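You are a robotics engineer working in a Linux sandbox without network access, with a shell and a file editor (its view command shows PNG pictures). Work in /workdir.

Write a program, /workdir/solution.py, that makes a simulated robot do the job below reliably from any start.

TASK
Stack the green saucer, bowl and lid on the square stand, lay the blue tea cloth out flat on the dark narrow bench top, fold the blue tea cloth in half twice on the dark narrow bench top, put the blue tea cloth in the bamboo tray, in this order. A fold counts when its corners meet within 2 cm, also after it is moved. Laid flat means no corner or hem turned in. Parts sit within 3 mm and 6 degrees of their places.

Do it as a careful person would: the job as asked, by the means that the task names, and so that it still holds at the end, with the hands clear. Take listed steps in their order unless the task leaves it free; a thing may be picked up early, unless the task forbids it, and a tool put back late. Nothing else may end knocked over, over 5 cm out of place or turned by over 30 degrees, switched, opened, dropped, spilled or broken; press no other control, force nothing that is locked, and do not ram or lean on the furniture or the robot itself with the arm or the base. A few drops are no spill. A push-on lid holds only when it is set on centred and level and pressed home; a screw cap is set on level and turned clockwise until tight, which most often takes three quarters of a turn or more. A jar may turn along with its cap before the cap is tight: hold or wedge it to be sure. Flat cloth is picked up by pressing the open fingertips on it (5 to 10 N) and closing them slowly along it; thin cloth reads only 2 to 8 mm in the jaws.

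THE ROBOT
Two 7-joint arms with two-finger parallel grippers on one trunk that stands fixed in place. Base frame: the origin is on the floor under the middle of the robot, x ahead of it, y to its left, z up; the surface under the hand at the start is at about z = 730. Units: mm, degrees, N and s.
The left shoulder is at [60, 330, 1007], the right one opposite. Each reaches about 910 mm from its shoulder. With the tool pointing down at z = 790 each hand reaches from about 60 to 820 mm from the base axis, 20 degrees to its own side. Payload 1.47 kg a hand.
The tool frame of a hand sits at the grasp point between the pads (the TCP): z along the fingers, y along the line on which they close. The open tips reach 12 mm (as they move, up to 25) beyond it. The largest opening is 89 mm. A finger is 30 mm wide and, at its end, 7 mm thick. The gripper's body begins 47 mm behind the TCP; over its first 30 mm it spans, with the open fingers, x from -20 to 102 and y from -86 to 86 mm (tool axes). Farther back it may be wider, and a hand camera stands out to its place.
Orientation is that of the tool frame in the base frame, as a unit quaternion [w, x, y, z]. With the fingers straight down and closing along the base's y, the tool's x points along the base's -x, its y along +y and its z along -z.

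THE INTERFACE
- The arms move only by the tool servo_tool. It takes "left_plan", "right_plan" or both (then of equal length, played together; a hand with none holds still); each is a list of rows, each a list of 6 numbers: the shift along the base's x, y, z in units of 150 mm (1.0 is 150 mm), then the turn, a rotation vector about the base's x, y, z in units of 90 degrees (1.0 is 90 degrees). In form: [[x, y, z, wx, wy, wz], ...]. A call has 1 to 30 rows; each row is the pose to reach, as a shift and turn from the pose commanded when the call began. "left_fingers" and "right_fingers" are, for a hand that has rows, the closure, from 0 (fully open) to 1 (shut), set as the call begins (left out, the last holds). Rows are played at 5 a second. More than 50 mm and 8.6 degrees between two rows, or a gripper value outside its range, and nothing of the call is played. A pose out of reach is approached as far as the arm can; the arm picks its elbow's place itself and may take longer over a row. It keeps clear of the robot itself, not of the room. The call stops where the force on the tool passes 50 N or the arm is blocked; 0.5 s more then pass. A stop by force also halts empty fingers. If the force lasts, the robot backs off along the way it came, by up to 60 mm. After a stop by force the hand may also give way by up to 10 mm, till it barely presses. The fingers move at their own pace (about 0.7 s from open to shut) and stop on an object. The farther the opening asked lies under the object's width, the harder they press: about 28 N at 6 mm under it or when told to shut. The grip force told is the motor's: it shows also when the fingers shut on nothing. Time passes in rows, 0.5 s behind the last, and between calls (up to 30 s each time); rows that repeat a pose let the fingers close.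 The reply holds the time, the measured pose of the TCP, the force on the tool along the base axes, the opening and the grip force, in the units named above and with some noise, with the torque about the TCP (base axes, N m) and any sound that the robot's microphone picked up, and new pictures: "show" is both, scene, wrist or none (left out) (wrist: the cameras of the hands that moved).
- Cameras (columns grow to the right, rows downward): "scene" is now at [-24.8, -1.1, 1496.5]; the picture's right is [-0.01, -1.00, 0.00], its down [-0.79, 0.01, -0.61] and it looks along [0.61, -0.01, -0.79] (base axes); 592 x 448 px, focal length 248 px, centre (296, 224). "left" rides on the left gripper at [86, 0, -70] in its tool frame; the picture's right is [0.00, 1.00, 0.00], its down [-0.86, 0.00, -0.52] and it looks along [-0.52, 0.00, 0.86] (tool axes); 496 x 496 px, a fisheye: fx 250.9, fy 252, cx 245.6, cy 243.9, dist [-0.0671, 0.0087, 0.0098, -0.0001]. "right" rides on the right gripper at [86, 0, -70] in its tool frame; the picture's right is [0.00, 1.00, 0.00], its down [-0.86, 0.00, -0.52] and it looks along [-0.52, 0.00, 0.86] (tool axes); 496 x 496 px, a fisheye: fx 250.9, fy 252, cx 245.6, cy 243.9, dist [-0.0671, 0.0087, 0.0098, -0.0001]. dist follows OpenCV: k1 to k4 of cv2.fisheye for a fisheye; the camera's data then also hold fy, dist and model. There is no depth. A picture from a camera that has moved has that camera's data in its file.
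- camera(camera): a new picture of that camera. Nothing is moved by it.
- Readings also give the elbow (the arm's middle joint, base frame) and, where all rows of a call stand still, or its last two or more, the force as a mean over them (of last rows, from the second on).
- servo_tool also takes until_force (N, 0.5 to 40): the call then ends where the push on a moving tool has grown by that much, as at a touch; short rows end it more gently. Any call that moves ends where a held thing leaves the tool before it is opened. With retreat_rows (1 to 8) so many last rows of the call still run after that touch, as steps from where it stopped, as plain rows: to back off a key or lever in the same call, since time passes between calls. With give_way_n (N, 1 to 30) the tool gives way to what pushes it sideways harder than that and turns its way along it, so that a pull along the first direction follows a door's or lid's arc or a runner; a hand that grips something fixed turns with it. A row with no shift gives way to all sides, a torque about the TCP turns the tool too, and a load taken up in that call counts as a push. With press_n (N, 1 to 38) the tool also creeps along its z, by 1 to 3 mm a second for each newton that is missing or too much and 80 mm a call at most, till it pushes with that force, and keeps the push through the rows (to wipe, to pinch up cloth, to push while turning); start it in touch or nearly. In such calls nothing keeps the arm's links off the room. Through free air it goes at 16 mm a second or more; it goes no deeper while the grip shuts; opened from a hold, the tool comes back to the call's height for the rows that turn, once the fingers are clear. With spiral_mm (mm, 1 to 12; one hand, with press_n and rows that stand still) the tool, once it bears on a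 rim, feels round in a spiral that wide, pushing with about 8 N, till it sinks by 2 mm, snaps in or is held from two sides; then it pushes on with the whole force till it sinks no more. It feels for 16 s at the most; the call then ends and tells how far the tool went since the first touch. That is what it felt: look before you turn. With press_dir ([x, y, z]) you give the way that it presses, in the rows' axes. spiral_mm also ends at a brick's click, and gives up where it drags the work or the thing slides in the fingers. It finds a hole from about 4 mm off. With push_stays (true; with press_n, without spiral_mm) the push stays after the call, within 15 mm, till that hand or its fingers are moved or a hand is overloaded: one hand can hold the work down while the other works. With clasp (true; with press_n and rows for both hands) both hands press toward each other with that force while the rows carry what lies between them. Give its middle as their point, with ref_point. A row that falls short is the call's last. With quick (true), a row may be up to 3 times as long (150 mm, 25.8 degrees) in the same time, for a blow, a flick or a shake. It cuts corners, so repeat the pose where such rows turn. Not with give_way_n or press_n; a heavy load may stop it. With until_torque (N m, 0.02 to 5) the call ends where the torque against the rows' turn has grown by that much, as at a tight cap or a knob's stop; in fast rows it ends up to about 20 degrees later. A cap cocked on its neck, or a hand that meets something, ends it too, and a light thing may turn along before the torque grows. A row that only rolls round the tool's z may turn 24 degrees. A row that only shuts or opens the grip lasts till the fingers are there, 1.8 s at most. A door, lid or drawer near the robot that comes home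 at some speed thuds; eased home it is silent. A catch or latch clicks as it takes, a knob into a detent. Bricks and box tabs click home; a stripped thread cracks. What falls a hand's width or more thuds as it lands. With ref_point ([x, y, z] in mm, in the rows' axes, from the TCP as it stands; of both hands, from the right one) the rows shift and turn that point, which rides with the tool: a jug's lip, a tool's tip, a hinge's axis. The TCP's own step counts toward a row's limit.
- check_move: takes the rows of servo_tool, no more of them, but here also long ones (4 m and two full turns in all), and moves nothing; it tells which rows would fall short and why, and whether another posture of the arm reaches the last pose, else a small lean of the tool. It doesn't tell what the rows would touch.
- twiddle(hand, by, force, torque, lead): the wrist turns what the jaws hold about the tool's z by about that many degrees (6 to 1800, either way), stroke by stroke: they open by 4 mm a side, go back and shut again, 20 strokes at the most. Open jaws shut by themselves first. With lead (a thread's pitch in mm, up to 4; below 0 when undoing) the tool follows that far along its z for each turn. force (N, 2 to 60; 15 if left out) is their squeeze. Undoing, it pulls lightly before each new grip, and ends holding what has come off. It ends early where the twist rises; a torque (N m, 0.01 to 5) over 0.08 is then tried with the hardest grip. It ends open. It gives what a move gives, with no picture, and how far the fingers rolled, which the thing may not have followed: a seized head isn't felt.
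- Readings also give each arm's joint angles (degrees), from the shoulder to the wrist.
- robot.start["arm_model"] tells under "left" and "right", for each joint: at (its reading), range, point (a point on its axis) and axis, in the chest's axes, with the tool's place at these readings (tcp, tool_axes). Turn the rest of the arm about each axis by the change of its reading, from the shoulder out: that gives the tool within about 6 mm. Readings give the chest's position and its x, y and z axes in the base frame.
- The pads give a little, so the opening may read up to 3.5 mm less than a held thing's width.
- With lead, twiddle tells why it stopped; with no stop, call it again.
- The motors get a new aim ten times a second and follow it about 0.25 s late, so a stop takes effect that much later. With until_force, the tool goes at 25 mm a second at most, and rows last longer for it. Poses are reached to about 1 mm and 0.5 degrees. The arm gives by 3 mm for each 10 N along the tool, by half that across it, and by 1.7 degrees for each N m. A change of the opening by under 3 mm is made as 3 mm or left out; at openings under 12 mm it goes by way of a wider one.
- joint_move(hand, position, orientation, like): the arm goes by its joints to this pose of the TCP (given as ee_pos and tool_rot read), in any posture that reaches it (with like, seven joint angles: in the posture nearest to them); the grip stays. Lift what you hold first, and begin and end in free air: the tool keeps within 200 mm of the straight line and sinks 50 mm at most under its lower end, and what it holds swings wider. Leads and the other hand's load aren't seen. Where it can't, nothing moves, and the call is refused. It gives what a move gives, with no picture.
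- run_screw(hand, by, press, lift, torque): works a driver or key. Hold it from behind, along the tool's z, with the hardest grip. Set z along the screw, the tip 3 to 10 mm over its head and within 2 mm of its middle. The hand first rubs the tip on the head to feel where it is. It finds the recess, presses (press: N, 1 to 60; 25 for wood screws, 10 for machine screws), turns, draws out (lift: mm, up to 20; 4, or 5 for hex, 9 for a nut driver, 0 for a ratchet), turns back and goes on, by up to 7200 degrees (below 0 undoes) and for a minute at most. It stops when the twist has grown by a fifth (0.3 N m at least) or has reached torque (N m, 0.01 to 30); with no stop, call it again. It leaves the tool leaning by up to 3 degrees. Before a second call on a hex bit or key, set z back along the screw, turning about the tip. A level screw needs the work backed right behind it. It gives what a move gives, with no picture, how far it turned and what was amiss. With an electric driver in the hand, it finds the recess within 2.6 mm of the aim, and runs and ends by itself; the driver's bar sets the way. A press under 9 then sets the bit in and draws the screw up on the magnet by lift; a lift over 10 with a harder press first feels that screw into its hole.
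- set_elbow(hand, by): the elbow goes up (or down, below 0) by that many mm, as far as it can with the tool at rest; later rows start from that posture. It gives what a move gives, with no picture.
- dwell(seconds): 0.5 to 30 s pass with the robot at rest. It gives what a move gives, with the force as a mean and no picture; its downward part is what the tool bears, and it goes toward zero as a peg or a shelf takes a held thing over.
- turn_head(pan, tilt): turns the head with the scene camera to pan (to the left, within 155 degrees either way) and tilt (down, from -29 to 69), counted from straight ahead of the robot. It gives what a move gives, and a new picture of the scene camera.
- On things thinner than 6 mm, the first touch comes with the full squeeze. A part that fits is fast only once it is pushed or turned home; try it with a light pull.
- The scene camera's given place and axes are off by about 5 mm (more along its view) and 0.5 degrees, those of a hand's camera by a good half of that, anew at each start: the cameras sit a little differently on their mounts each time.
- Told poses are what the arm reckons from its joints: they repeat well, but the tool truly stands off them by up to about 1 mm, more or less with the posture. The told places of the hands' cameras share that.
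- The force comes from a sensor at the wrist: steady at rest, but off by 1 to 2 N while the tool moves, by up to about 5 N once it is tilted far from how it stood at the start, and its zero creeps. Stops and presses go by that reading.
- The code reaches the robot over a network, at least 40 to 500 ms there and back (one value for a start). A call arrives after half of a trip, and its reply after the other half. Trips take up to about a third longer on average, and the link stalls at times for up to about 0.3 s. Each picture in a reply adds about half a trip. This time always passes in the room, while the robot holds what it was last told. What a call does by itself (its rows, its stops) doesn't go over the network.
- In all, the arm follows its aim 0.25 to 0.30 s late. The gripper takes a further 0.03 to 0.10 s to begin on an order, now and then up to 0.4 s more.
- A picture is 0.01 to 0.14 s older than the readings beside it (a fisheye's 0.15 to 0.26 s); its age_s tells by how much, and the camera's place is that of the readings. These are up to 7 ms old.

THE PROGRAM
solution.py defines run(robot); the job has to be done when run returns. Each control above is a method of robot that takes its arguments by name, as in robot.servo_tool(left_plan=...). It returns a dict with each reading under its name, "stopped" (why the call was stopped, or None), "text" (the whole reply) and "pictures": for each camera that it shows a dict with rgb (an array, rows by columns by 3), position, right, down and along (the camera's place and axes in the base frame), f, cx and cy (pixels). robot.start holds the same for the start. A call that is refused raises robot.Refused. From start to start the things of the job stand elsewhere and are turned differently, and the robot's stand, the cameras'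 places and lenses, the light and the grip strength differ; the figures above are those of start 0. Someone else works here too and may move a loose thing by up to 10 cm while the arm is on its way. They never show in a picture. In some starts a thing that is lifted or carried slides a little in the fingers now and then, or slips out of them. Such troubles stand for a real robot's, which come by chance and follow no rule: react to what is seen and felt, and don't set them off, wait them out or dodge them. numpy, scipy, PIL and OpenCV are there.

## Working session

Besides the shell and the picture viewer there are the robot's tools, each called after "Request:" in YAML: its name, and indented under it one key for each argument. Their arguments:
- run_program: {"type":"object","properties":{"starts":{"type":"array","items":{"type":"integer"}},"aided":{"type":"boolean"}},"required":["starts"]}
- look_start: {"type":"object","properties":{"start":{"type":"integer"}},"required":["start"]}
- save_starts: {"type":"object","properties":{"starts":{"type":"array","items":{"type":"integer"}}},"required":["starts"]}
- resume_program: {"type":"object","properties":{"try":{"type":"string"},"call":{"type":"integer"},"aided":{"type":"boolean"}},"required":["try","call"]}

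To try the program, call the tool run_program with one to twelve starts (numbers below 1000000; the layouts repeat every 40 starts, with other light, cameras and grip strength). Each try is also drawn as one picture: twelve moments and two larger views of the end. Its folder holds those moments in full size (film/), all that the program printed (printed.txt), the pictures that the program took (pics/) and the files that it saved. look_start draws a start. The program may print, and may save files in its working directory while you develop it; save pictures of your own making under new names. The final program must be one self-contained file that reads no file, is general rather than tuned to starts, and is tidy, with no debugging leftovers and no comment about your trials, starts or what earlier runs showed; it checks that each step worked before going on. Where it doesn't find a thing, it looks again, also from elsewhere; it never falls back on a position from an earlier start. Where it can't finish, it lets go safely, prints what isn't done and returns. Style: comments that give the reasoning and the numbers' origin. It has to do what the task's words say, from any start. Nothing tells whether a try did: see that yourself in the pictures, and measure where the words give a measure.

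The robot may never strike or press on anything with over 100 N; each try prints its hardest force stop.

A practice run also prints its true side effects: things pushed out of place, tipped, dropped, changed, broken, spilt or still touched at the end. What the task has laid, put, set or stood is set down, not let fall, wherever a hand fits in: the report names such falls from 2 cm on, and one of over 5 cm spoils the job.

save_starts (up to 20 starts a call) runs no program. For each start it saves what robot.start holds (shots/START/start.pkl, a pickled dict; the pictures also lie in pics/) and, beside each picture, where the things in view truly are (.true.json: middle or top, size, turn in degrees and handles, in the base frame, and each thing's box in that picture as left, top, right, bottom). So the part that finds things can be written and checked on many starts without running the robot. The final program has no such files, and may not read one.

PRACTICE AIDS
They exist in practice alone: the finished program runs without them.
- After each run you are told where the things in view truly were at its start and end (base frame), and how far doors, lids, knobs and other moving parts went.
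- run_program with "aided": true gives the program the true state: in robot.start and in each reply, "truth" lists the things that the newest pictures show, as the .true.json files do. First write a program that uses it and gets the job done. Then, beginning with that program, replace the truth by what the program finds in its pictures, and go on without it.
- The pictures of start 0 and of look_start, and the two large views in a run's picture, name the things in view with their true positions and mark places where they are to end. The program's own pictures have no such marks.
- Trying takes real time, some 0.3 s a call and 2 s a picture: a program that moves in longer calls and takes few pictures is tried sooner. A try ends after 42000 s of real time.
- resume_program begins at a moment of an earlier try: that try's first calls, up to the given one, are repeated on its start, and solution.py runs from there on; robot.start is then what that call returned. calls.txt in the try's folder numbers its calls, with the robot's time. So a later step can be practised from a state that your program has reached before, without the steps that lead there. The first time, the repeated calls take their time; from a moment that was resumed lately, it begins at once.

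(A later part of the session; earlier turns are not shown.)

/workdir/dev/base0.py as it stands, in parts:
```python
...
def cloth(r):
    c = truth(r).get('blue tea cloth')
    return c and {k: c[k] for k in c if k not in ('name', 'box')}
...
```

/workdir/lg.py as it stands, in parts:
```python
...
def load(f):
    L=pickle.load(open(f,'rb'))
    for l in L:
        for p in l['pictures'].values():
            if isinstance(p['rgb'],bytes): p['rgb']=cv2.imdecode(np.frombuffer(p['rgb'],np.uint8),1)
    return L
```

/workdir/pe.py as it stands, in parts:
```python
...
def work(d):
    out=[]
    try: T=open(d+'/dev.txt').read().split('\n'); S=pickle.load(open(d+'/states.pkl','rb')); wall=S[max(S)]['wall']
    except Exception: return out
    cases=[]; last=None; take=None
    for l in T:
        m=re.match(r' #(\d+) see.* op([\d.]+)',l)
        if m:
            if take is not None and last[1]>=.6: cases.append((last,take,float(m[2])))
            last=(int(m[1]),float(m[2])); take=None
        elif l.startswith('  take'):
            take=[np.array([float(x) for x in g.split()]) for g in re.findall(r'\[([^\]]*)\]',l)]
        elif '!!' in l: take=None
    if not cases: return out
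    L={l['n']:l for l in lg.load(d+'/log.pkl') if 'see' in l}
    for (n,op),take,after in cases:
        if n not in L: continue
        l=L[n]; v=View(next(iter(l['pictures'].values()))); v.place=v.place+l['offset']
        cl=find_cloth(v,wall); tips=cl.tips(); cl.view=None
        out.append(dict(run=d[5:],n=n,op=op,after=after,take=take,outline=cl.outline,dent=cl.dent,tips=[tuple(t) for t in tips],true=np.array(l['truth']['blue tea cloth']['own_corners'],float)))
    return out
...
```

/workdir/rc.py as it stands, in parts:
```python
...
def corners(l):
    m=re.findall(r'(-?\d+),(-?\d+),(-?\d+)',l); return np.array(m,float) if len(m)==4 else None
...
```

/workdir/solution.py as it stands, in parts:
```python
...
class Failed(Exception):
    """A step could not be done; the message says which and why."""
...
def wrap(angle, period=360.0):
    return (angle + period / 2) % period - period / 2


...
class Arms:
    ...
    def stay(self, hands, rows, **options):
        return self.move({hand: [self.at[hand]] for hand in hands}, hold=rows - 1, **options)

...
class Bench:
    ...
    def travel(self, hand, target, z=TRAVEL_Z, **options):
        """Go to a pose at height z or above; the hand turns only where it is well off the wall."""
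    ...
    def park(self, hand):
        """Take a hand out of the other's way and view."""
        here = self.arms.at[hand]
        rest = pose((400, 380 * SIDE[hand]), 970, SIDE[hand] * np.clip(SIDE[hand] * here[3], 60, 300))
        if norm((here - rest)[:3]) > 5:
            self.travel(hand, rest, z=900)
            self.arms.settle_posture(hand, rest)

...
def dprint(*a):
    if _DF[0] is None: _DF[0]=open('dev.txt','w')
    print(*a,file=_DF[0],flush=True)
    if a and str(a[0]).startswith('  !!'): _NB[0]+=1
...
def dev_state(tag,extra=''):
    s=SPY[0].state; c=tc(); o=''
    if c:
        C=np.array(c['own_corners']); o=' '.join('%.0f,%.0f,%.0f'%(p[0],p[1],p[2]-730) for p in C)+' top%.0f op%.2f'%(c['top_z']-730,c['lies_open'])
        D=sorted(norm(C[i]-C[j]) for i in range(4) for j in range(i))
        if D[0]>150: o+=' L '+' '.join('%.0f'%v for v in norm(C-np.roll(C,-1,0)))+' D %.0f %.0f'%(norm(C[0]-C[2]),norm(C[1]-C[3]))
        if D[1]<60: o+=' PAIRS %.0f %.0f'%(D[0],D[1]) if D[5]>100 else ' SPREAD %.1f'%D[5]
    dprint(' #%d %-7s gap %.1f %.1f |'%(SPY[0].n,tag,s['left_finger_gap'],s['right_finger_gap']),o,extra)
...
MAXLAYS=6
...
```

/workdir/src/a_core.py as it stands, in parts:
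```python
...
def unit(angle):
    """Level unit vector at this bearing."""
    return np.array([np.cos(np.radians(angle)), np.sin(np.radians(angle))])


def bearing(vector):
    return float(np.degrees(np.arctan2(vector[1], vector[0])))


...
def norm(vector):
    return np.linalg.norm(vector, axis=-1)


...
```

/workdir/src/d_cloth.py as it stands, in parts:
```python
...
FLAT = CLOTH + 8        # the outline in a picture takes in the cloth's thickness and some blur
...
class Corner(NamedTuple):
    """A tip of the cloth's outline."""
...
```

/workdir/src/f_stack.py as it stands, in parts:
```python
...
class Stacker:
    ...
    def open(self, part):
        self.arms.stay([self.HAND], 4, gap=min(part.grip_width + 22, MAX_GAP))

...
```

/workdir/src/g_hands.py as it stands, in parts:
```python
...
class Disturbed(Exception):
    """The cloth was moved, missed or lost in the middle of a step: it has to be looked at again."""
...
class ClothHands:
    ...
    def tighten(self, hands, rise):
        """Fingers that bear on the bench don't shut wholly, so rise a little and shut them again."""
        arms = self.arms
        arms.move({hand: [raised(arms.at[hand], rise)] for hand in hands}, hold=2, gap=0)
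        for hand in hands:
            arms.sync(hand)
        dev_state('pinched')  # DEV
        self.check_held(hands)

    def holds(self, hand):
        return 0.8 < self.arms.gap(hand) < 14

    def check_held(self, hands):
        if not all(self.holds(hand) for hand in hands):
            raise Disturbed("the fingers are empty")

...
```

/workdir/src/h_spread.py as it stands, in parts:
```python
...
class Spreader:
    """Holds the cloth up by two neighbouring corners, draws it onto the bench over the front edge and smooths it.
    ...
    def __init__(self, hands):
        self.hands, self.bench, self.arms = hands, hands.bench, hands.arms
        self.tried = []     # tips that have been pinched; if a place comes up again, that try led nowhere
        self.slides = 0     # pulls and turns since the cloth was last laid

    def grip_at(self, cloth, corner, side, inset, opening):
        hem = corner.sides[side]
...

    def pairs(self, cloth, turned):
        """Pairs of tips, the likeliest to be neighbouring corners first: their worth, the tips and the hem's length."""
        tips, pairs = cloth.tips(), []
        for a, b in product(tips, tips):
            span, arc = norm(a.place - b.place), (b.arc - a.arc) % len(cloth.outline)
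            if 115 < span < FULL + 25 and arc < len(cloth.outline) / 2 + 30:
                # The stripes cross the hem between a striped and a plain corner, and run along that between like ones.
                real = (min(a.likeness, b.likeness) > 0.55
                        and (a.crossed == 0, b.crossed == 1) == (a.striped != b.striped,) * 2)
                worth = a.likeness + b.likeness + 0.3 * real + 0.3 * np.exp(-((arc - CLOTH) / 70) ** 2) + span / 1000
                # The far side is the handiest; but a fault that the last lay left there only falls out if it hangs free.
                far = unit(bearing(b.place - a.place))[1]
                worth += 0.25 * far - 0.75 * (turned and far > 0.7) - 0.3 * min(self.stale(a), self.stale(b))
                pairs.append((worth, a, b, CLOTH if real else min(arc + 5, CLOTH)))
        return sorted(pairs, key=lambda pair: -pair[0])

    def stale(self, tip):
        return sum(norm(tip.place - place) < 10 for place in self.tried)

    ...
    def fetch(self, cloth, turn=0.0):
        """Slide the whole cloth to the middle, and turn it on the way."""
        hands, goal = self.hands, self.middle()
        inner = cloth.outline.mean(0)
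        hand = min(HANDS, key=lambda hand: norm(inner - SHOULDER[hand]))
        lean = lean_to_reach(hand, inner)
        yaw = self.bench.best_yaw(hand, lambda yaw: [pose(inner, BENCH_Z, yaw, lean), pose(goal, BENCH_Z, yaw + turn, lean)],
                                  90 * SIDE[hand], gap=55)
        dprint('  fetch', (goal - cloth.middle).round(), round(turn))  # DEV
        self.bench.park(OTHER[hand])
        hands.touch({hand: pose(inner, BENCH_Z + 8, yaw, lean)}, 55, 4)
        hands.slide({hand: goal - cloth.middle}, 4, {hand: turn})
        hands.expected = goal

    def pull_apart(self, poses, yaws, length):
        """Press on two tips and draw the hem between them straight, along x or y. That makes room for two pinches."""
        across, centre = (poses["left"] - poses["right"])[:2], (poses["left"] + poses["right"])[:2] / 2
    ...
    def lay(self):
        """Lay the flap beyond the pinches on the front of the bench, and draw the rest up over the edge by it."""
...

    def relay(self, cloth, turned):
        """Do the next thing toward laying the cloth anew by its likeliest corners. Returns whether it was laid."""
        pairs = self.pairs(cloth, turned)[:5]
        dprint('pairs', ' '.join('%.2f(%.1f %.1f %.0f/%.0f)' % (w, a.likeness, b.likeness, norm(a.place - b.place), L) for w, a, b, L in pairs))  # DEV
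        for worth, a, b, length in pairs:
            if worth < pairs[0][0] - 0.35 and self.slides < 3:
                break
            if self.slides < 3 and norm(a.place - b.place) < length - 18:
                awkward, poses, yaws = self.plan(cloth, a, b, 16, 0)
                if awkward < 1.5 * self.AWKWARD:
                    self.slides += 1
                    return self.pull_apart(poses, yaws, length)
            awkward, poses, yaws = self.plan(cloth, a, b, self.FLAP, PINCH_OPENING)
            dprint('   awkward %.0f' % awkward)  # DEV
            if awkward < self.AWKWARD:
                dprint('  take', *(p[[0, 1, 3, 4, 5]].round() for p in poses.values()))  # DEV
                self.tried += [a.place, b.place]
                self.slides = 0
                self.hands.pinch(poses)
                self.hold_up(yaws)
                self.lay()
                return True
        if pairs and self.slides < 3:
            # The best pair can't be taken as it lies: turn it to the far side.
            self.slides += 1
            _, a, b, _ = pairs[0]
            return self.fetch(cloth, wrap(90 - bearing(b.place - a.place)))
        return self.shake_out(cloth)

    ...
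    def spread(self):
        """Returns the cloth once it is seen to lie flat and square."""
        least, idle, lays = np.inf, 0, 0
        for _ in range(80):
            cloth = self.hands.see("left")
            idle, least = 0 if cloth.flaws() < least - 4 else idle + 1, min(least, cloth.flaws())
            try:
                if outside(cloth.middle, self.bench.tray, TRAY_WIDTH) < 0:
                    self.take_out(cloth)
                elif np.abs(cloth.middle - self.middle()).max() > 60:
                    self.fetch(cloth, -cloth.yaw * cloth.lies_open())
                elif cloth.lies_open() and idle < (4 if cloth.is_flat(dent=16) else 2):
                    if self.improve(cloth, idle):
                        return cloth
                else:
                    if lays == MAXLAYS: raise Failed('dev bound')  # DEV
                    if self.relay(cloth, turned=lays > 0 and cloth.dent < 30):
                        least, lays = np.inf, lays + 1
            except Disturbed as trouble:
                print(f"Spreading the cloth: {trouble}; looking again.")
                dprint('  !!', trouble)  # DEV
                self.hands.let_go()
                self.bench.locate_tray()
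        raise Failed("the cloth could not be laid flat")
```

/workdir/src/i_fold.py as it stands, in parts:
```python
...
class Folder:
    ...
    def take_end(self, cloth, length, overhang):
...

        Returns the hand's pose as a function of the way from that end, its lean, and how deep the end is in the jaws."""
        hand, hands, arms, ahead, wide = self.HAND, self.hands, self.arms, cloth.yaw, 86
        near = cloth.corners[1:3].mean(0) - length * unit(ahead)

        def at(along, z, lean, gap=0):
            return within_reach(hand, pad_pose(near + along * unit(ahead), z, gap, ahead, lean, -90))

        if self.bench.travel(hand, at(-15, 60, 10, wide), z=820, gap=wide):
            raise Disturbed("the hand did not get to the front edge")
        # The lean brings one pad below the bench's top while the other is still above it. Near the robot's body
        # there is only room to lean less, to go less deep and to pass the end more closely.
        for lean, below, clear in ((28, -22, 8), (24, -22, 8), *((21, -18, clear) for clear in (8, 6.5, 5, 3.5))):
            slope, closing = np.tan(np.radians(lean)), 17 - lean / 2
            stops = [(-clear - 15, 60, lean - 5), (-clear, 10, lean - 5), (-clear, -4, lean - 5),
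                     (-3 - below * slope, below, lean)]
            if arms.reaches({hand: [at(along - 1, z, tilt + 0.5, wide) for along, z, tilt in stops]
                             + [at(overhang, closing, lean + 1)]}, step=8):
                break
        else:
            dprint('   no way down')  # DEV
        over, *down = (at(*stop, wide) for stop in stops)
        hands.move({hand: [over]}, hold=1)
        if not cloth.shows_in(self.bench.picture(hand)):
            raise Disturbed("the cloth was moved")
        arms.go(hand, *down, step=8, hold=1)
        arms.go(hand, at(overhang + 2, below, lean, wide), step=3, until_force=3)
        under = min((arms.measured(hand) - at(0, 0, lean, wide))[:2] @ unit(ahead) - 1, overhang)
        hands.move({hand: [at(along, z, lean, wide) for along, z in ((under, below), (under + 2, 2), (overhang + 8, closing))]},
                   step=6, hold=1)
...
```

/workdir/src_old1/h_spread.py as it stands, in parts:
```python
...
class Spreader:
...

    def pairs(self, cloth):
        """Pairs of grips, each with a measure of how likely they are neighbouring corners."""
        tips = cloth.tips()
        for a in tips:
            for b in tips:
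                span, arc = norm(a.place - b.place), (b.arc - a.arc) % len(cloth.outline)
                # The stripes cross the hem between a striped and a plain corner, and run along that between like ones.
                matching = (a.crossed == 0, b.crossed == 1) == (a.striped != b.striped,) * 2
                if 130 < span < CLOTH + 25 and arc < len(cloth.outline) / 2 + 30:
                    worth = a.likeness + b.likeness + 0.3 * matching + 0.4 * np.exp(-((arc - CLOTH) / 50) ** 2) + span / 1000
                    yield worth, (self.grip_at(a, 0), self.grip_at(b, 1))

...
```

```bash
cd /workdir; sed -i "s|    if not cases: return out|    if not cases or not os.path.exists(d+'/log.pkl'): return out|; s/Pool(6)/Pool(2)/" pe.py; time python3 pe.py; cat > pe2.py <<'E'
import pickle,numpy as np,glob
exec(''.join(open(f).read() for f in sorted(glob.glob('src/[a-h]_*.py'))))
R=pickle.load(open('pe.pkl','rb'))
def crooked(o,a,b,down=90):
    h=(b.place-a.place)/norm(b.place-a.place); inw=h[::-1]*[-1,1]
    hem=np.linspace(a.place,b.place,30); t=np.linspace(0,down,10)[:,None]
    d=lambda P: norm(P[:,None]-o).min(1).max()
    return d(hem),d(a.place+t*inw),d(b.place+t*inw)
rows=[]
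for r in R:
    tips=[Corner(*t) for t in r['tips']]
    b,a=(min(tips,key=lambda t:norm(t.place-p[:2])) for p in r['take'])
    ia,ib=(norm(r['true'][:,:2]-t.place) for t in (a,b))
    real=ia.min()<16 and ib.min()<16 and (ia.argmin()-ib.argmin())%2==1
    c=crooked(r['outline'],a,b)
    area=cv2.contourArea(r['outline'].astype(np.float32))/FLAT**2
    rows.append((max(c),'%s #%d op %.2f area %.2f dent %4.0f -> %.2f  real %d lik %.1f %.1f span %.0f crook %3.0f %3.0f %3.0f far %.1f'%(r['run'],r['n'],r['op'],area,r['dent'],r['after'],real,a.likeness,b.likeness,norm(a.place-b.place),*c,unit(bearing(b.place-a.place))[1])))
for _,s in sorted(rows): print(s)
E
python3 pe2.py
```

```text
140
071_start19 #100 op 0.98 area 1.02 dent    3 -> 0.90  real 1 lik 0.9 0.9 span 280 crook   3   3   3 far 1.0
068_start170 #190 op 0.99 area 1.02 dent    8 -> 0.78  real 1 lik 0.9 0.9 span 280 crook   3   2   3 far 0.0
069_start98 #140 op 0.97 area 0.99 dent   11 -> 0.86  real 1 lik 0.9 0.8 span 278 crook   3   3   2 far -0.1
071_start65 #67 op 0.91 area 0.93 dent   12 -> 0.97  real 1 lik 0.9 0.9 span 277 crook   3   3   3 far -0.0
068_start210 #181 op 0.99 area 1.01 dent    8 -> 0.77  real 1 lik 0.9 0.9 span 277 crook   3   3   2 far 0.0
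072_start59 #68 op 0.96 area 0.98 dent    7 -> 0.99  real 1 lik 0.9 0.9 span 278 crook   3   3   3 far 0.1
080_start6 #202 op 1.00 area 1.02 dent   10 -> 1.00  real 1 lik 0.9 0.9 span 282 crook   3   3   3 far 0.0
069_start16 #108 op 0.99 area 1.01 dent    3 -> 0.79  real 1 lik 0.9 0.9 span 281 crook   3   2   3 far 1.0
068_start170 #234 op 1.00 area 1.02 dent    7 -> 0.78  real 1 lik 0.9 0.9 span 280 crook   3   2   2 far 0.1
071_start59 #91 op 1.00 area 1.01 dent    5 -> 1.00  real 1 lik 0.9 0.9 span 279 crook   3   2   3 far 1.0
072_start59 #133 op 0.99 area 1.01 dent    6 -> 0.99  real 1 lik 0.9 0.9 span 275 crook   3   3   3 far 1.0
081_start6 #148 op 0.80 area 0.82 dent   34 -> 0.98  real 1 lik 0.9 0.9 span 278 crook   3   3   3 far 1.0
072_start99 #67 op 0.97 area 0.98 dent    7 -> 0.98  real 1 lik 0.9 0.9 span 276 crook   3   3   3 far 0.0
069_start138 #108 op 0.98 area 1.01 dent    5 -> 0.82  real 1 lik 0.9 0.9 span 282 crook   3   3   3 far 0.0
071_start99 #78 op 0.98 area 1.00 dent    5 -> 0.99  real 1 lik 0.9 0.9 span 276 crook   3   3   3 far 1.0
068_start125 #134 op 0.98 area 0.99 dent    6 -> 0.72  real 1 lik 0.9 0.9 span 278 crook   4   2   4 far -0.1
069_start96 #66 op 0.85 area 0.86 dent    7 -> 0.82  real 0 lik 0.8 0.9 span 266 crook   4   4   3 far -0.0
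068_start165 #139 op 0.97 area 0.98 dent    7 -> 0.78  real 1 lik 0.9 0.9 span 275 crook   3   3   4 far 0.2
072_start59 #113 op 0.97 area 1.00 dent    6 -> 0.99  real 1 lik 0.9 0.9 span 279 crook   4   3   3 far -0.0
068_start205 #105 op 0.99 area 1.00 dent    5 -> 0.80  real 1 lik 0.9 0.9 span 278 crook   4   2   4 far 1.0
072_start139 #68 op 0.97 area 0.98 dent    6 -> 0.85  real 1 lik 0.9 0.9 span 278 crook   4   3   2 far 0.1
072_start9 #157 op 0.97 area 0.99 dent    7 -> 0.98  real 1 lik 0.9 0.9 span 270 crook   4   4   4 far 1.0
071_start49 #125 op 1.00 area 1.00 dent    3 -> 0.73  real 1 lik 0.9 0.9 span 278 crook   3   3   4 far 1.0
072_start49 #70 op 0.91 area 0.93 dent    9 -> 0.95  real 1 lik 0.9 0.9 span 276 crook   4   2   3 far 0.0
071_start105 #78 op 0.98 area 1.00 dent    8 -> 0.98  real 1 lik 0.9 0.9 span 275 crook   3   4   4 far 1.0
080_start6 #250 op 1.00 area 1.02 dent   11 -> 0.98  real 1 lik 0.9 0.8 span 282 crook   4   3   4 far 0.0
072_start99 #109 op 0.96 area 0.99 dent    6 -> 0.93  real 1 lik 0.9 0.8 span 276 crook   4   4   4 far 0.0
072_start19 #121 op 0.92 area 0.94 dent    7 -> 0.98  real 1 lik 0.9 0.9 span 272 crook   4   2   3 far -0.1
076_start14 #126 op 0.91 area 0.93 dent   10 -> 0.97  real 1 lik 0.9 0.9 span 280 crook   4   4   4 far 0.0
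072_start99 #88 op 0.98 area 1.00 dent    6 -> 0.96  real 1 lik 0.9 0.9 span 272 crook   4   4   5 far 1.0
071_start25 #123 op 0.99 area 1.01 dent    7 -> 0.77  real 1 lik 0.8 0.9 span 276 crook   4   2   5 far 1.0
076_start4 #118 op 0.90 area 0.91 dent   13 -> 0.97  real 1 lik 0.9 0.9 span 277 crook   5   3   4 far -0.1
081_start6 #171 op 0.98 area 1.00 dent   19 -> 0.99  real 1 lik 0.8 0.8 span 282 crook   5   3   5 far 0.0
069_start58 #105 op 0.92 area 0.95 dent    7 -> 0.83  real 1 lik 0.9 0.9 span 274 crook   5   4   2 far 0.1
071_start139 #67 op 0.96 area 0.98 dent    7 -> 0.73  real 1 lik 0.9 0.9 span 278 crook   5   3   2 far 0.1
072_start59 #92 op 0.99 area 1.01 dent    6 -> 0.97  real 1 lik 0.9 0.9 span 275 crook   3   3   5 far 1.0
072_start19 #79 op 0.95 area 0.96 dent    7 -> 0.87  real 1 lik 0.9 0.9 span 277 crook   5   4   5 far -0.0
068_start130 #118 op 0.98 area 0.99 dent    7 -> 0.76  real 1 lik 0.8 0.8 span 275 crook   5   4   3 far -0.1
059_start0 #112 op 0.95 area 0.98 dent    9 -> 0.69  real 1 lik 0.9 0.9 span 275 crook   4   5   5 far 1.0
082_start31 #153 op 0.97 area 0.99 dent    6 -> 0.93  real 1 lik 0.8 0.8 span 281 crook   5   4   3 far 0.0
072_start89 #114 op 0.95 area 0.97 dent   10 -> 0.95  real 0 lik 0.9 0.9 span 266 crook   4   5   3 far 1.0
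070_start11 #132 op 0.83 area 0.85 dent   15 -> 0.89  real 1 lik 0.7 0.9 span 271 crook   3   5   5 far -0.0
070_start131 #73 op 0.83 area 0.85 dent    9 -> 0.98  real 1 lik 0.9 0.9 span 283 crook   5   5   4 far -0.1
068_start170 #83 op 0.73 area 0.75 dent   11 -> 0.88  real 1 lik 0.9 0.7 span 273 crook   5   5   4 far -0.0
069_start18 #116 op 1.00 area 1.01 dent    7 -> 0.72  real 1 lik 0.8 0.9 span 275 crook   3   5   2 far 1.0
068_start210 #84 op 0.89 area 0.90 dent   14 -> 0.82  real 1 lik 0.9 0.7 span 273 crook   4   3   5 far -0.0
082_start24 #119 op 0.85 area 0.88 dent   12 -> 0.98  real 1 lik 0.7 0.9 span 282 crook   6   6   3 far -0.1
073_start45 #99 op 0.91 area 0.93 dent   26 -> 0.98  real 1 lik 0.8 0.8 span 277 crook   4   5   6 far -0.2
069_start136 #87 op 0.94 area 0.96 dent    7 -> 0.86  real 1 lik 0.9 0.9 span 277 crook   6   3   3 far 0.1
074_start66 #69 op 0.82 area 0.84 dent   11 -> 0.98  real 1 lik 0.9 0.8 span 278 crook   5   6   6 far -0.0
072_start89 #134 op 0.95 area 0.96 dent    8 -> 0.89  real 1 lik 0.8 0.9 span 275 crook   4   6   2 far 0.0
070_start51 #114 op 0.98 area 1.00 dent    8 -> 0.87  real 1 lik 0.8 0.9 span 280 crook   6   5   4 far 1.0
074_start49 #72 op 0.90 area 0.92 dent   10 -> 0.96  real 1 lik 0.8 0.8 span 278 crook   4   6   4 far -0.0
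068_start85 #263 op 1.00 area 1.01 dent    4 -> 0.82  real 1 lik 0.9 0.9 span 283 crook   4   6   2 far 0.0
072_start9 #137 op 0.89 area 0.92 dent   11 -> 0.97  real 1 lik 0.9 0.8 span 278 crook   6   4   5 far -0.0
071_start9 #112 op 0.97 area 0.99 dent    7 -> 0.96  real 1 lik 0.9 0.9 span 274 crook   5   4   6 far 1.0
070_start139 #120 op 1.00 area 1.01 dent    6 -> 0.94  real 1 lik 0.9 0.8 span 278 crook   6   3   3 far 1.0
070_start51 #74 op 0.92 area 0.94 dent    8 -> 0.93  real 1 lik 0.8 0.9 span 279 crook   3   5   6 far 0.0
071_start129 #111 op 0.99 area 1.00 dent    6 -> 0.99  real 1 lik 0.9 0.9 span 274 crook   4   3   6 far 1.0
082_start26 #144 op 0.82 area 0.85 dent   15 -> 0.96  real 1 lik 0.8 0.8 span 270 crook   4   3   7 far -0.0
076_start17 #141 op 0.92 area 0.93 dent    6 -> 0.95  real 1 lik 0.9 0.9 span 270 crook   5   3   7 far -0.0
072_start19 #141 op 0.98 area 0.98 dent    8 -> 0.99  real 1 lik 0.8 0.8 span 268 crook   4   4   7 far 1.0
076_start8 #133 op 0.86 area 0.88 dent    9 -> 0.96  real 1 lik 0.9 0.8 span 281 crook   3   3   7 far -0.0
071_start65 #100 op 0.99 area 1.02 dent    7 -> 0.75  real 1 lik 0.7 0.9 span 274 crook   2   7   4 far 1.0
072_start139 #130 op 0.90 area 0.91 dent    6 -> 0.96  real 1 lik 0.9 0.9 span 265 crook   6   5   7 far 1.0
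081_start94 #125 op 0.93 area 0.94 dent    9 -> 0.97  real 1 lik 0.9 0.9 span 277 crook   7   4   6 far -0.0
072_start99 #129 op 0.93 area 0.94 dent    6 -> 0.83  real 1 lik 0.9 0.8 span 273 crook   4   7   5 far 1.0
082_start94 #137 op 0.93 area 0.95 dent    7 -> 1.00  real 1 lik 0.9 0.9 span 281 crook   4   7   7 far 0.0
067_start12 #209 op 0.84 area 0.87 dent   26 -> 0.71  real 1 lik 0.9 0.9 span 279 crook   3   4   7 far -0.0
072_start89 #94 op 0.76 area 0.77 dent   22 -> 0.95  real 1 lik 0.9 0.9 span 265 crook   7   6   8 far 1.0
073_start66 #79 op 0.79 area 0.82 dent    9 -> 0.98  real 1 lik 0.9 0.9 span 267 crook   4   3   8 far -0.0
068_start90 #265 op 0.89 area 0.91 dent   17 -> 0.85  real 0 lik 0.9 0.8 span 245 crook   5   3   8 far 0.1
072_start49 #91 op 0.95 area 0.96 dent    6 -> 0.97  real 1 lik 0.9 0.9 span 265 crook   7   3   8 far 1.0
072_start9 #83 op 0.80 area 0.83 dent    9 -> 0.90  real 1 lik 0.9 0.9 span 259 crook   4   6   8 far -0.1
070_start131 #104 op 0.99 area 1.01 dent    7 -> 0.99  real 1 lik 0.8 0.9 span 273 crook   5   3   8 far 1.0
072_start139 #89 op 0.85 area 0.87 dent    9 -> 0.92  real 1 lik 0.6 0.9 span 274 crook   3   6   8 far 1.0
072_start49 #112 op 0.97 area 0.98 dent    6 -> 0.89  real 1 lik 0.8 0.9 span 272 crook   8   4   5 far 0.1
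071_start129 #69 op 0.89 area 0.90 dent    9 -> 0.97  real 1 lik 0.8 0.9 span 271 crook   9   4   8 far -0.1
072_start139 #110 op 0.92 area 0.93 dent    8 -> 0.90  real 1 lik 0.9 0.9 span 278 crook   8   9   6 far -0.1
072_start129 #104 op 0.91 area 0.94 dent   15 -> 0.91  real 1 lik 0.9 0.8 span 275 crook   4   3   9 far 0.1
072_start129 #125 op 0.91 area 0.92 dent   14 -> 0.92  real 1 lik 0.9 0.9 span 270 crook   6   3   9 far 0.0
068_start50 #90 op 0.77 area 0.79 dent   28 -> 0.78  real 0 lik 0.9 0.5 span 240 crook   9   6   4 far -0.1
081_start15 #143 op 0.89 area 0.91 dent   16 -> 0.97  real 1 lik 0.8 0.8 span 270 crook   6   4   9 far 0.1
071_start145 #115 op 0.74 area 0.76 dent   11 -> 0.72  real 1 lik 0.8 0.9 span 271 crook   9   2   6 far 1.0
081_start40 #126 op 0.85 area 0.87 dent    9 -> 0.93  real 1 lik 0.9 0.8 span 259 crook   8   5   9 far 0.0
072_start49 #142 op 0.92 area 0.93 dent    9 -> 0.98  real 1 lik 0.9 0.9 span 265 crook   9   3  10 far 1.0
068_start125 #82 op 0.88 area 0.89 dent    9 -> 0.76  real 1 lik 0.9 0.9 span 269 crook   5  10   3 far -0.0
081_start16 #252 op 0.94 area 0.98 dent    8 -> 0.90  real 1 lik 0.8 0.8 span 276 crook   4   7  10 far -0.1
076_start10 #127 op 0.77 area 0.80 dent   13 -> 0.96  real 1 lik 0.9 0.7 span 272 crook   7   8  10 far 0.0
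068_start50 #245 op 0.91 area 0.93 dent   12 -> 0.85  real 1 lik 0.9 0.9 span 264 crook   3  11   3 far -0.2
067_start1 #128 op 0.78 area 0.80 dent   21 -> 0.70  real 1 lik 0.7 0.8 span 260 crook   9   6  11 far -0.0
082_start35 #130 op 0.90 area 0.93 dent   10 -> 0.98  real 1 lik 0.9 0.7 span 264 crook  11   3  11 far 0.1
068_start90 #282 op 0.85 area 0.87 dent   10 -> 0.87  real 1 lik 0.5 0.9 span 262 crook  12   6   3 far 0.1
071_start49 #70 op 0.82 area 0.83 dent   18 -> 0.95  real 1 lik 0.9 0.8 span 277 crook   3   3  12 far 0.0
081_start16 #205 op 0.75 area 0.77 dent    9 -> 0.93  real 1 lik 0.8 0.8 span 286 crook  10  12   4 far -0.0
071_start89 #71 op 0.90 area 0.91 dent   10 -> 0.78  real 1 lik 0.9 0.9 span 266 crook  12   2   6 far -0.0
071_start9 #71 op 0.89 area 0.91 dent    9 -> 0.91  real 1 lik 0.9 0.9 span 261 crook  13   3  12 far 0.0
073_start95 #69 op 0.82 area 0.84 dent    9 -> 0.94  real 1 lik 0.9 0.9 span 262 crook   9   3  13 far -0.1
072_start89 #166 op 0.91 area 0.93 dent   10 -> 0.87  real 1 lik 0.6 0.8 span 263 crook  13   7  11 far 1.0
068_start85 #158 op 0.88 area 0.90 dent    6 -> 0.85  real 1 lik 0.9 0.9 span 277 crook   7   3  13 far -0.1
068_start90 #86 op 0.88 area 0.91 dent   19 -> 0.77  real 0 lik 0.8 0.8 span 259 crook  13   5  12 far 0.1
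070_start19 #113 op 0.97 area 0.99 dent    9 -> 0.81  real 1 lik 0.9 0.9 span 273 crook  14   5   3 far 1.0
070_start59 #89 op 0.99 area 0.99 dent    9 -> 0.79  real 1 lik 0.9 0.9 span 273 crook  14   6   3 far 1.0
082_start30 #141 op 0.89 area 0.91 dent    8 -> 0.88  real 0 lik 0.7 0.7 span 269 crook  14   5   9 far -0.1
076_start21 #137 op 0.81 area 0.81 dent   10 -> 0.98  real 1 lik 0.9 0.7 span 266 crook  14   4  14 far -0.1
082_start34 #138 op 0.69 area 0.73 dent   35 -> 0.99  real 1 lik 0.8 0.9 span 262 crook   8   4  15 far -0.1
074_start95 #70 op 0.89 area 0.91 dent    9 -> 0.92  real 1 lik 0.9 0.9 span 255 crook  10   3  15 far 0.0
069_start96 #94 op 0.89 area 0.90 dent   13 -> 0.79  real 1 lik 0.9 0.7 span 267 crook  15   5   4 far -0.0
080_start43 #125 op 0.93 area 0.95 dent   13 -> 0.98  real 1 lik 0.9 0.9 span 284 crook   5   4  15 far 0.0
074_start105 #68 op 0.87 area 0.90 dent   14 -> 0.94  real 1 lik 0.9 0.9 span 280 crook   7   3  16 far 0.0
072_start9 #103 op 0.90 area 0.92 dent   13 -> 0.89  real 1 lik 0.8 0.8 span 259 crook   7  16   8 far 1.0
068_start130 #67 op 0.77 area 0.78 dent   20 -> 0.75  real 1 lik 0.9 0.5 span 222 crook   7   5  17 far 0.0
071_start145 #66 op 0.96 area 0.97 dent   11 -> 0.73  real 1 lik 0.9 0.8 span 259 crook  15   3  17 far 0.0
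068_start10 #71 op 0.64 area 0.65 dent   10 -> 0.65  real 0 lik 0.9 0.7 span 203 crook  14   3  17 far -0.1
071_start25 #68 op 0.96 area 0.98 dent   11 -> 0.74  real 1 lik 0.9 0.9 span 262 crook  11   2  17 far 0.1
069_start98 #74 op 0.81 area 0.82 dent   18 -> 0.85  real 1 lik 0.9 0.8 span 272 crook  13   8  17 far 0.0
082_start26 #391 op 0.62 area 0.64 dent   34 -> 0.97  real 1 lik 0.9 0.8 span 274 crook  18  14   6 far -0.0
069_start58 #66 op 0.80 area 0.83 dent   14 -> 0.78  real 1 lik 0.9 0.8 span 266 crook  11   4  19 far 0.0
081_start22 #121 op 0.89 area 0.91 dent   15 -> 0.98  real 1 lik 0.4 0.8 span 281 crook  10  20   4 far 0.0
072_start99 #46 op 0.60 area 0.61 dent   20 -> 0.97  real 1 lik 0.9 0.9 span 273 crook  18  19  20 far 1.0
067_start1 #148 op 0.70 area 0.71 dent   11 -> 0.65  real 1 lik 0.8 0.3 span 243 crook   5   7  21 far 1.0
071_start19 #46 op 0.60 area 0.61 dent   25 -> 0.96  real 1 lik 0.9 0.9 span 273 crook  18  21  19 far 1.0
070_start59 #46 op 0.61 area 0.63 dent   21 -> 0.95  real 1 lik 0.9 0.9 span 278 crook  15  21  17 far 1.0
082_start30 #118 op 0.85 area 0.88 dent   11 -> 0.89  real 0 lik 0.7 0.8 span 280 crook   5  22   8 far 1.0
080_start6 #120 op 0.93 area 0.95 dent   17 -> 0.95  real 1 lik 0.9 0.9 span 274 crook  22  10  11 far 0.2
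068_start10 #98 op 0.77 area 0.78 dent   35 -> 0.69  real 1 lik 0.9 0.9 span 270 crook  15   5  22 far -0.0
073_start45 #72 op 0.91 area 0.92 dent   11 -> 0.91  real 1 lik 0.9 0.8 span 257 crook  16   9  22 far 0.2
067_start1 #168 op 0.65 area 0.66 dent   13 -> 0.69  real 0 lik 0.9 0.2 span 293 crook  20  23  16 far 1.0
072_start129 #146 op 0.92 area 0.94 dent   13 -> 0.96  real 1 lik 0.8 0.8 span 253 crook  23  13  11 far 1.0
072_start19 #100 op 0.87 area 0.88 dent   20 -> 0.92  real 1 lik 0.8 0.8 span 257 crook  24   6  12 far 0.0
070_start11 #83 op 0.61 area 0.61 dent   21 -> 0.85  real 0 lik 0.9 0.8 span 230 crook  14   9  27 far 0.6
068_start90 #67 op 0.60 area 0.63 dent   24 -> 0.88  real 0 lik 0.4 0.6 span 211 crook  27  14  26 far -0.1
068_start50 #73 op 0.61 area 0.65 dent   19 -> 0.77  real 0 lik 0.1 0.8 span 205 crook  28  19  21 far -0.2
082_start30 #227 op 0.72 area 0.73 dent   17 -> 0.87  real 1 lik 0.9 0.9 span 272 crook  20  28  17 far 0.8
068_start50 #284 op 0.70 area 0.72 dent   17 -> 0.71  real 0 lik 0.9 0.4 span 238 crook  30  13  13 far 0.1
068_start50 #265 op 0.85 area 0.88 dent   19 -> 0.70  real 0 lik 0.4 0.9 span 266 crook  31  12  11 far 0.1
081_start15 #120 op 0.87 area 0.90 dent    9 -> 0.89  real 0 lik 0.9 0.2 span 292 crook  44  17  20 far -0.3
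073_start105 #68 op 0.93 area 0.95 dent    9 -> 0.95  real 0 lik 0.9 0.1 span 294 crook  57  27  33 far 0.3
067_start12 #240 op 0.80 area 0.82 dent   20 -> 0.69  real 0 lik 0.9 0.1 span 297 crook  62  18   4 far 1.0
072_start129 #83 op 0.86 area 0.88 dent    8 -> 0.91  real 0 lik 0.9 0.2 span 307 crook  63  30  26 far -0.3
real	0m23.233s
user	0m40.145s
sys	0m3.687s
```

```bash
cd /workdir; cat > pe3.py <<'E'
import pickle,numpy as np,glob
exec(''.join(open(f).read() for f in sorted(glob.glob('src/[a-h]_*.py'))))
R=pickle.load(open('pe.pkl','rb'))
def crooked(o,a,b,down=90):
    h=(b.place-a.place)/norm(b.place-a.place); inw=h[::-1]*[-1,1]
    hem=np.linspace(a.place,b.place,30); t=np.linspace(0,down,10)[:,None]
    d=lambda P: norm(P[:,None]-o).min(1).max()
    return d(hem),d(a.place+t*inw),d(b.place+t*inw)
class C: pass
sp=Spreader.__new__(Spreader); sp.tried=[]
ch=0
for r in R:
    if r['op']>.96: continue
    c=C(); tips=[Corner(*t) for t in r['tips']]; c.tips=lambda:tips; c.outline=r['outline']
    P=[p for p in sp.pairs(c,r['dent']<30) ]
    rows=[]
    for w,a,b,L in P:
        ia,ib=(norm(r['true'][:,:2]-t.place) for t in (a,b))
        real=ia.min()<16 and ib.min()<16 and (ia.argmin()-ib.argmin())%2==1
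        k=crooked(r['outline'],a,b); far=unit(bearing(b.place-a.place))[1]; span=norm(a.place-b.place)
        w2=w-min(sum(k),60)/30
        if far>-.5: rows.append((w,w2,'%s%.2f>%.2f(%.1f %.1f s%.0f k%.0f,%.0f,%.0f f%.1f)'%('R' if real else '-',w,w2,a.likeness,b.likeness,span,*k,far)))
    o=max(rows); n=max(rows,key=lambda x:x[1])
    if o is not n or n[2][0]!='R': print(r['run'],r['n'],r['op'],r['after'],'|',o[2],'=>',n[2] if o is not n else 'same', '| realbest', max([x for x in rows if x[2][0]=='R'],default=(0,0,''))[2] if n[2][0]!='R' else '')
E
python3 pe3.py
```

```text
067_start1 148 0.7 0.65 | R1.72>0.56(0.3 0.9 s219 k14,6,15 f0.1) => R1.48>0.68(0.4 0.8 s189 k9,12,3 f-0.0) | realbest 
067_start12 240 0.8 0.69 | R2.49>1.27(0.8 0.8 s259 k20,13,4 f-0.1) => R2.06>1.48(0.9 0.8 s277 k3,7,7 f1.0) | realbest 
068_start10 71 0.64 0.65 | -1.96>0.81(0.9 0.7 s203 k14,3,17 f-0.1) => same | realbest 
068_start125 82 0.88 0.76 | R2.62>2.00(0.9 0.9 s269 k5,10,3 f-0.0) => R2.58>2.11(0.9 0.9 s247 k9,2,3 f0.1) | realbest 
068_start50 73 0.61 0.77 | -2.04>0.04(0.8 0.8 s234 k23,20,19 f-0.1) => -1.60>0.43(0.9 0.2 s255 k7,3,25 f-0.1) | realbest 
068_start50 90 0.77 0.78 | -2.32>0.60(0.9 0.9 s175 k6,42,4 f0.1) => -1.81>1.18(0.9 0.5 s240 k9,6,4 f-0.1) | realbest 
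068_start50 265 0.85 0.7 | -2.10>1.59(0.8 0.9 s231 k5,7,4 f-0.0) => same | realbest 
068_start50 284 0.7 0.71 | -1.87>0.04(0.9 0.4 s238 k30,13,13 f0.1) => -1.33>0.06(0.2 0.8 s204 k10,12,16 f-0.1) | realbest 
068_start85 158 0.88 0.85 | -2.62>2.24(0.9 0.9 s250 k3,3,6 f0.1) => same | realbest R2.57>1.81(0.9 0.9 s277 k7,3,13 f-0.1)
068_start90 67 0.6 0.88 | -1.35>-0.65(0.4 0.6 s211 k27,14,26 f-0.1) => same | realbest 
068_start90 86 0.88 0.77 | -2.54>1.54(0.8 0.8 s259 k13,5,12 f0.1) => same | realbest R2.06>1.05(0.6 0.9 s270 k19,7,4 f0.0)
068_start90 265 0.89 0.85 | -2.52>2.00(0.9 0.8 s245 k5,3,8 f0.1) => same | realbest 
068_start90 282 0.85 0.87 | -2.10>1.52(0.7 0.8 s276 k6,2,9 f-0.0) => same | realbest R1.95>1.27(0.5 0.9 s262 k12,6,3 f0.1)
069_start96 66 0.85 0.82 | -2.55>2.22(0.8 0.9 s266 k4,4,3 f-0.0) => same | realbest R2.26>1.39(0.6 0.8 s260 k5,13,8 f-0.2)
070_start11 83 0.61 0.85 | -2.28>0.66(0.9 0.8 s230 k14,9,27 f0.6) => same | realbest R1.85>-0.06(0.9 0.9 s189 k21,17,19 f0.8)
071_start9 71 0.89 0.91 | R2.65>1.73(0.9 0.9 s261 k13,3,12 f0.0) => -2.32>1.74(0.9 0.9 s274 k11,4,3 f-0.1) | realbest R2.65>1.73(0.9 0.9 s261 k13,3,12 f0.0)
072_start129 83 0.86 0.91 | R2.66>1.73(0.9 0.9 s279 k6,7,15 f-0.0) => R2.59>1.94(0.9 0.9 s271 k12,3,4 f-0.1) | realbest 
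072_start129 146 0.92 0.96 | R2.53>1.38(0.8 0.8 s278 k10,22,2 f0.1) => R2.53>2.09(0.9 0.8 s261 k7,3,3 f0.0) | realbest 
072_start139 130 0.9 0.96 | R2.66>2.10(0.9 0.9 s272 k6,3,7 f-0.0) => R2.60>2.13(0.9 0.9 s245 k5,4,5 f0.1) | realbest 
072_start89 166 0.91 0.87 | R2.47>1.72(0.8 0.7 s271 k11,6,6 f0.0) => R2.29>1.80(0.8 0.6 s261 k4,4,6 f0.1) | realbest 
073_start45 72 0.91 0.91 | R2.58>0.99(0.9 0.8 s257 k16,9,22 f0.2) => R2.58>2.11(0.8 0.9 s283 k3,7,4 f-0.0) | realbest 
076_start21 137 0.81 0.98 | R2.40>1.35(0.9 0.7 s266 k14,4,14 f-0.1) => -2.29>1.82(0.8 0.7 s286 k6,5,3 f-0.0) | realbest R2.40>1.35(0.9 0.7 s266 k14,4,14 f-0.1)
080_start43 125 0.93 0.98 | R2.62>1.81(0.9 0.9 s284 k5,4,15 f0.0) => R2.55>1.97(0.9 0.8 s276 k6,4,7 f0.0) | realbest 
082_start24 119 0.85 0.98 | R2.44>0.48(0.8 0.8 s243 k25,4,29 f0.0) => R2.44>1.98(0.7 0.9 s282 k6,6,3 f-0.1) | realbest 
082_start30 118 0.85 0.89 | -1.94>0.80(0.7 0.7 s276 k13,11,10 f-0.1) => R1.89>1.15(0.8 0.5 s277 k6,6,10 f-0.1) | realbest 
082_start30 141 0.89 0.88 | -2.23>1.29(0.7 0.7 s269 k14,5,9 f-0.1) => same | realbest R1.95>1.26(0.9 0.5 s277 k7,5,9 f-0.0)
082_start30 227 0.72 0.87 | R2.07>0.07(0.9 0.9 s272 k20,28,17 f0.8) => -1.76>0.63(0.2 0.9 s263 k19,3,12 f0.4) | realbest R2.07>0.07(0.9 0.9 s272 k20,28,17 f0.8)
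```

```bash
cd /workdir; python3 - <<'E'
import re
def sub(f,a,b,n=1):
    s=open(f).read(); assert s.count(a)>=1,(f,a); open(f,'w').write(s.replace(a,b) if n==0 else s.replace(a,b,n))
f='src/i_fold.py'
sub(f,"""        else:
            dprint('   no way down')  # DEV""","""        else:  # DEV
            dprint('   no way down')  # DEV""")
sub(f,"""        if self.bench.travel(hand, at(-15, 60, 10, wide), z=820, gap=wide):""",
"""        # Work near the robot's body takes the shoulder far round, so begin with the arm untwisted.
        self.bench.park(hand)
        if self.bench.travel(hand, at(-15, 60, 10, wide), z=820, gap=wide):""")
f='src/g_hands.py'
sub(f,"""        dev_state('pinched')  # DEV
        self.check_held(hands)
""","""        dev_state('pinched')  # DEV
        if not all(self.holds(hand) for hand in hands):
            arms.stay(hands, 3, gap=40)     # nothing has been lifted, so the cloth may stay as it lies
            raise Disturbed("the fingers caught nothing")
""")
f='src/h_spread.py'
sub(f,"""        self.slides = 0     # pulls and turns since the cloth was last laid
""","""        self.slides = 0     # pulls and turns since the cloth was last laid
        self.held = []      # bearings, as they lie now, of the sides by which it has been laid
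""")
sub(f,"def pairs(self, cloth, turned):","def pairs(self, cloth):")
sub(f,"""                # The far side is the handiest; but a fault that the last lay left there only falls out if it hangs free.
                far = unit(bearing(b.place - a.place))[1]
                worth += 0.25 * far - 0.75 * (turned and far > 0.7) - 0.3 * min(self.stale(a), self.stale(b))
""","""                # The far side is the handiest. But a hem that is turned in only falls out if it hangs free, so the
                # sides take turns; the near one has to wait till it has come round.
                side = bearing(b.place - a.place)
                turns = sum(abs(wrap(side - other)) < 45 for other in self.held + [-90] * bool(self.held))
                worth += 0.25 * unit(side)[1] - 0.75 * turns - 0.3 * min(self.stale(a), self.stale(b))
""")
sub(f,"""        hands.expected = goal

""","""        hands.expected = goal
        self.held = [side + turn for side in self.held]

""")
sub(f,"""    def relay(self, cloth, turned):
        \"\"\"Do the next thing toward laying the cloth anew by its likeliest corners. Returns whether it was laid.\"\"\"
        pairs = self.pairs(cloth, turned)[:5]""","""    def relay(self, cloth):
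        \"\"\"Do the next thing toward laying the cloth anew by its likeliest corners. Returns whether it was laid.\"\"\"
        if cloth.dent > 30:     # a heap has no sides
            self.held = []
        pairs = self.pairs(cloth)[:5]""")
sub(f,"""                self.lay()
                return True""","""                self.lay()
                self.held = [side + 90 - bearing(b.place - a.place) for side in self.held] + [90]
                return True""")
sub(f,"least, idle, lays = np.inf, 0, 0\n","least, idle = np.inf, 0\n        lays = 0  # DEV\n")
sub(f,"""                else:
                    if lays == MAXLAYS: raise Failed('dev bound')  # DEV
                    if self.relay(cloth, turned=lays > 0 and cloth.dent < 30):
                        least, lays = np.inf, lays + 1
""","""                elif self.relay(cloth):
                    least = np.inf
                    lays += 1  # DEV
                    if lays > MAXLAYS: raise Failed('dev bound')  # DEV
""")
E
cat > mkfinal.sh <<'E'
#!/bin/bash
cat src/[a-y]_*.py | grep -v '# DEV$' > solution.py
python3 -m py_compile solution.py && ! grep -n 'dprint\|dev_\|DEV' solution.py; wc -l solution.py; awk 'length>125' solution.py | wc -l
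E
chmod +x mkfinal.sh; ./mkfinal.sh; python3 -m pyflakes solution.py 2>&1 | head; grep -n "0.75 \* turns" -B12 -A3 solution.py
```

```text
1810 solution.py
10
python3.13: No module named pyflakes
1262-        tips, pairs = cloth.tips(), []
1263-        for a, b in product(tips, tips):
1264-            span, arc = norm(a.place - b.place), (b.arc - a.arc) % len(cloth.outline)
1265-            if 115 < span < FULL + 25 and arc < len(cloth.outline) / 2 + 30:
1266-                # The stripes cross the hem between a striped and a plain corner, and run along that between like ones.
1267-                real = (min(a.likeness, b.likeness) > 0.55
1268-                        and (a.crossed == 0, b.crossed == 1) == (a.striped != b.striped,) * 2)
1269-                worth = a.likeness + b.likeness + 0.3 * real + 0.3 * np.exp(-((arc - CLOTH) / 70) ** 2) + span / 1000
1270-                # The far side is the handiest. But a hem that is turned in only falls out if it hangs free, so the
1271-                # sides take turns; the near one has to wait till it has come round.
1272-                side = bearing(b.place - a.place)
1273-                turns = sum(abs(wrap(side - other)) < 45 for other in self.held + [-90] * bool(self.held))
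1274:                worth += 0.25 * unit(side)[1] - 0.75 * turns - 0.3 * min(self.stale(a), self.stale(b))
1275-                pairs.append((worth, a, b, CLOTH if real else min(arc + 5, CLOTH)))
1276-        return sorted(pairs, key=lambda pair: -pair[0])
1277-
```

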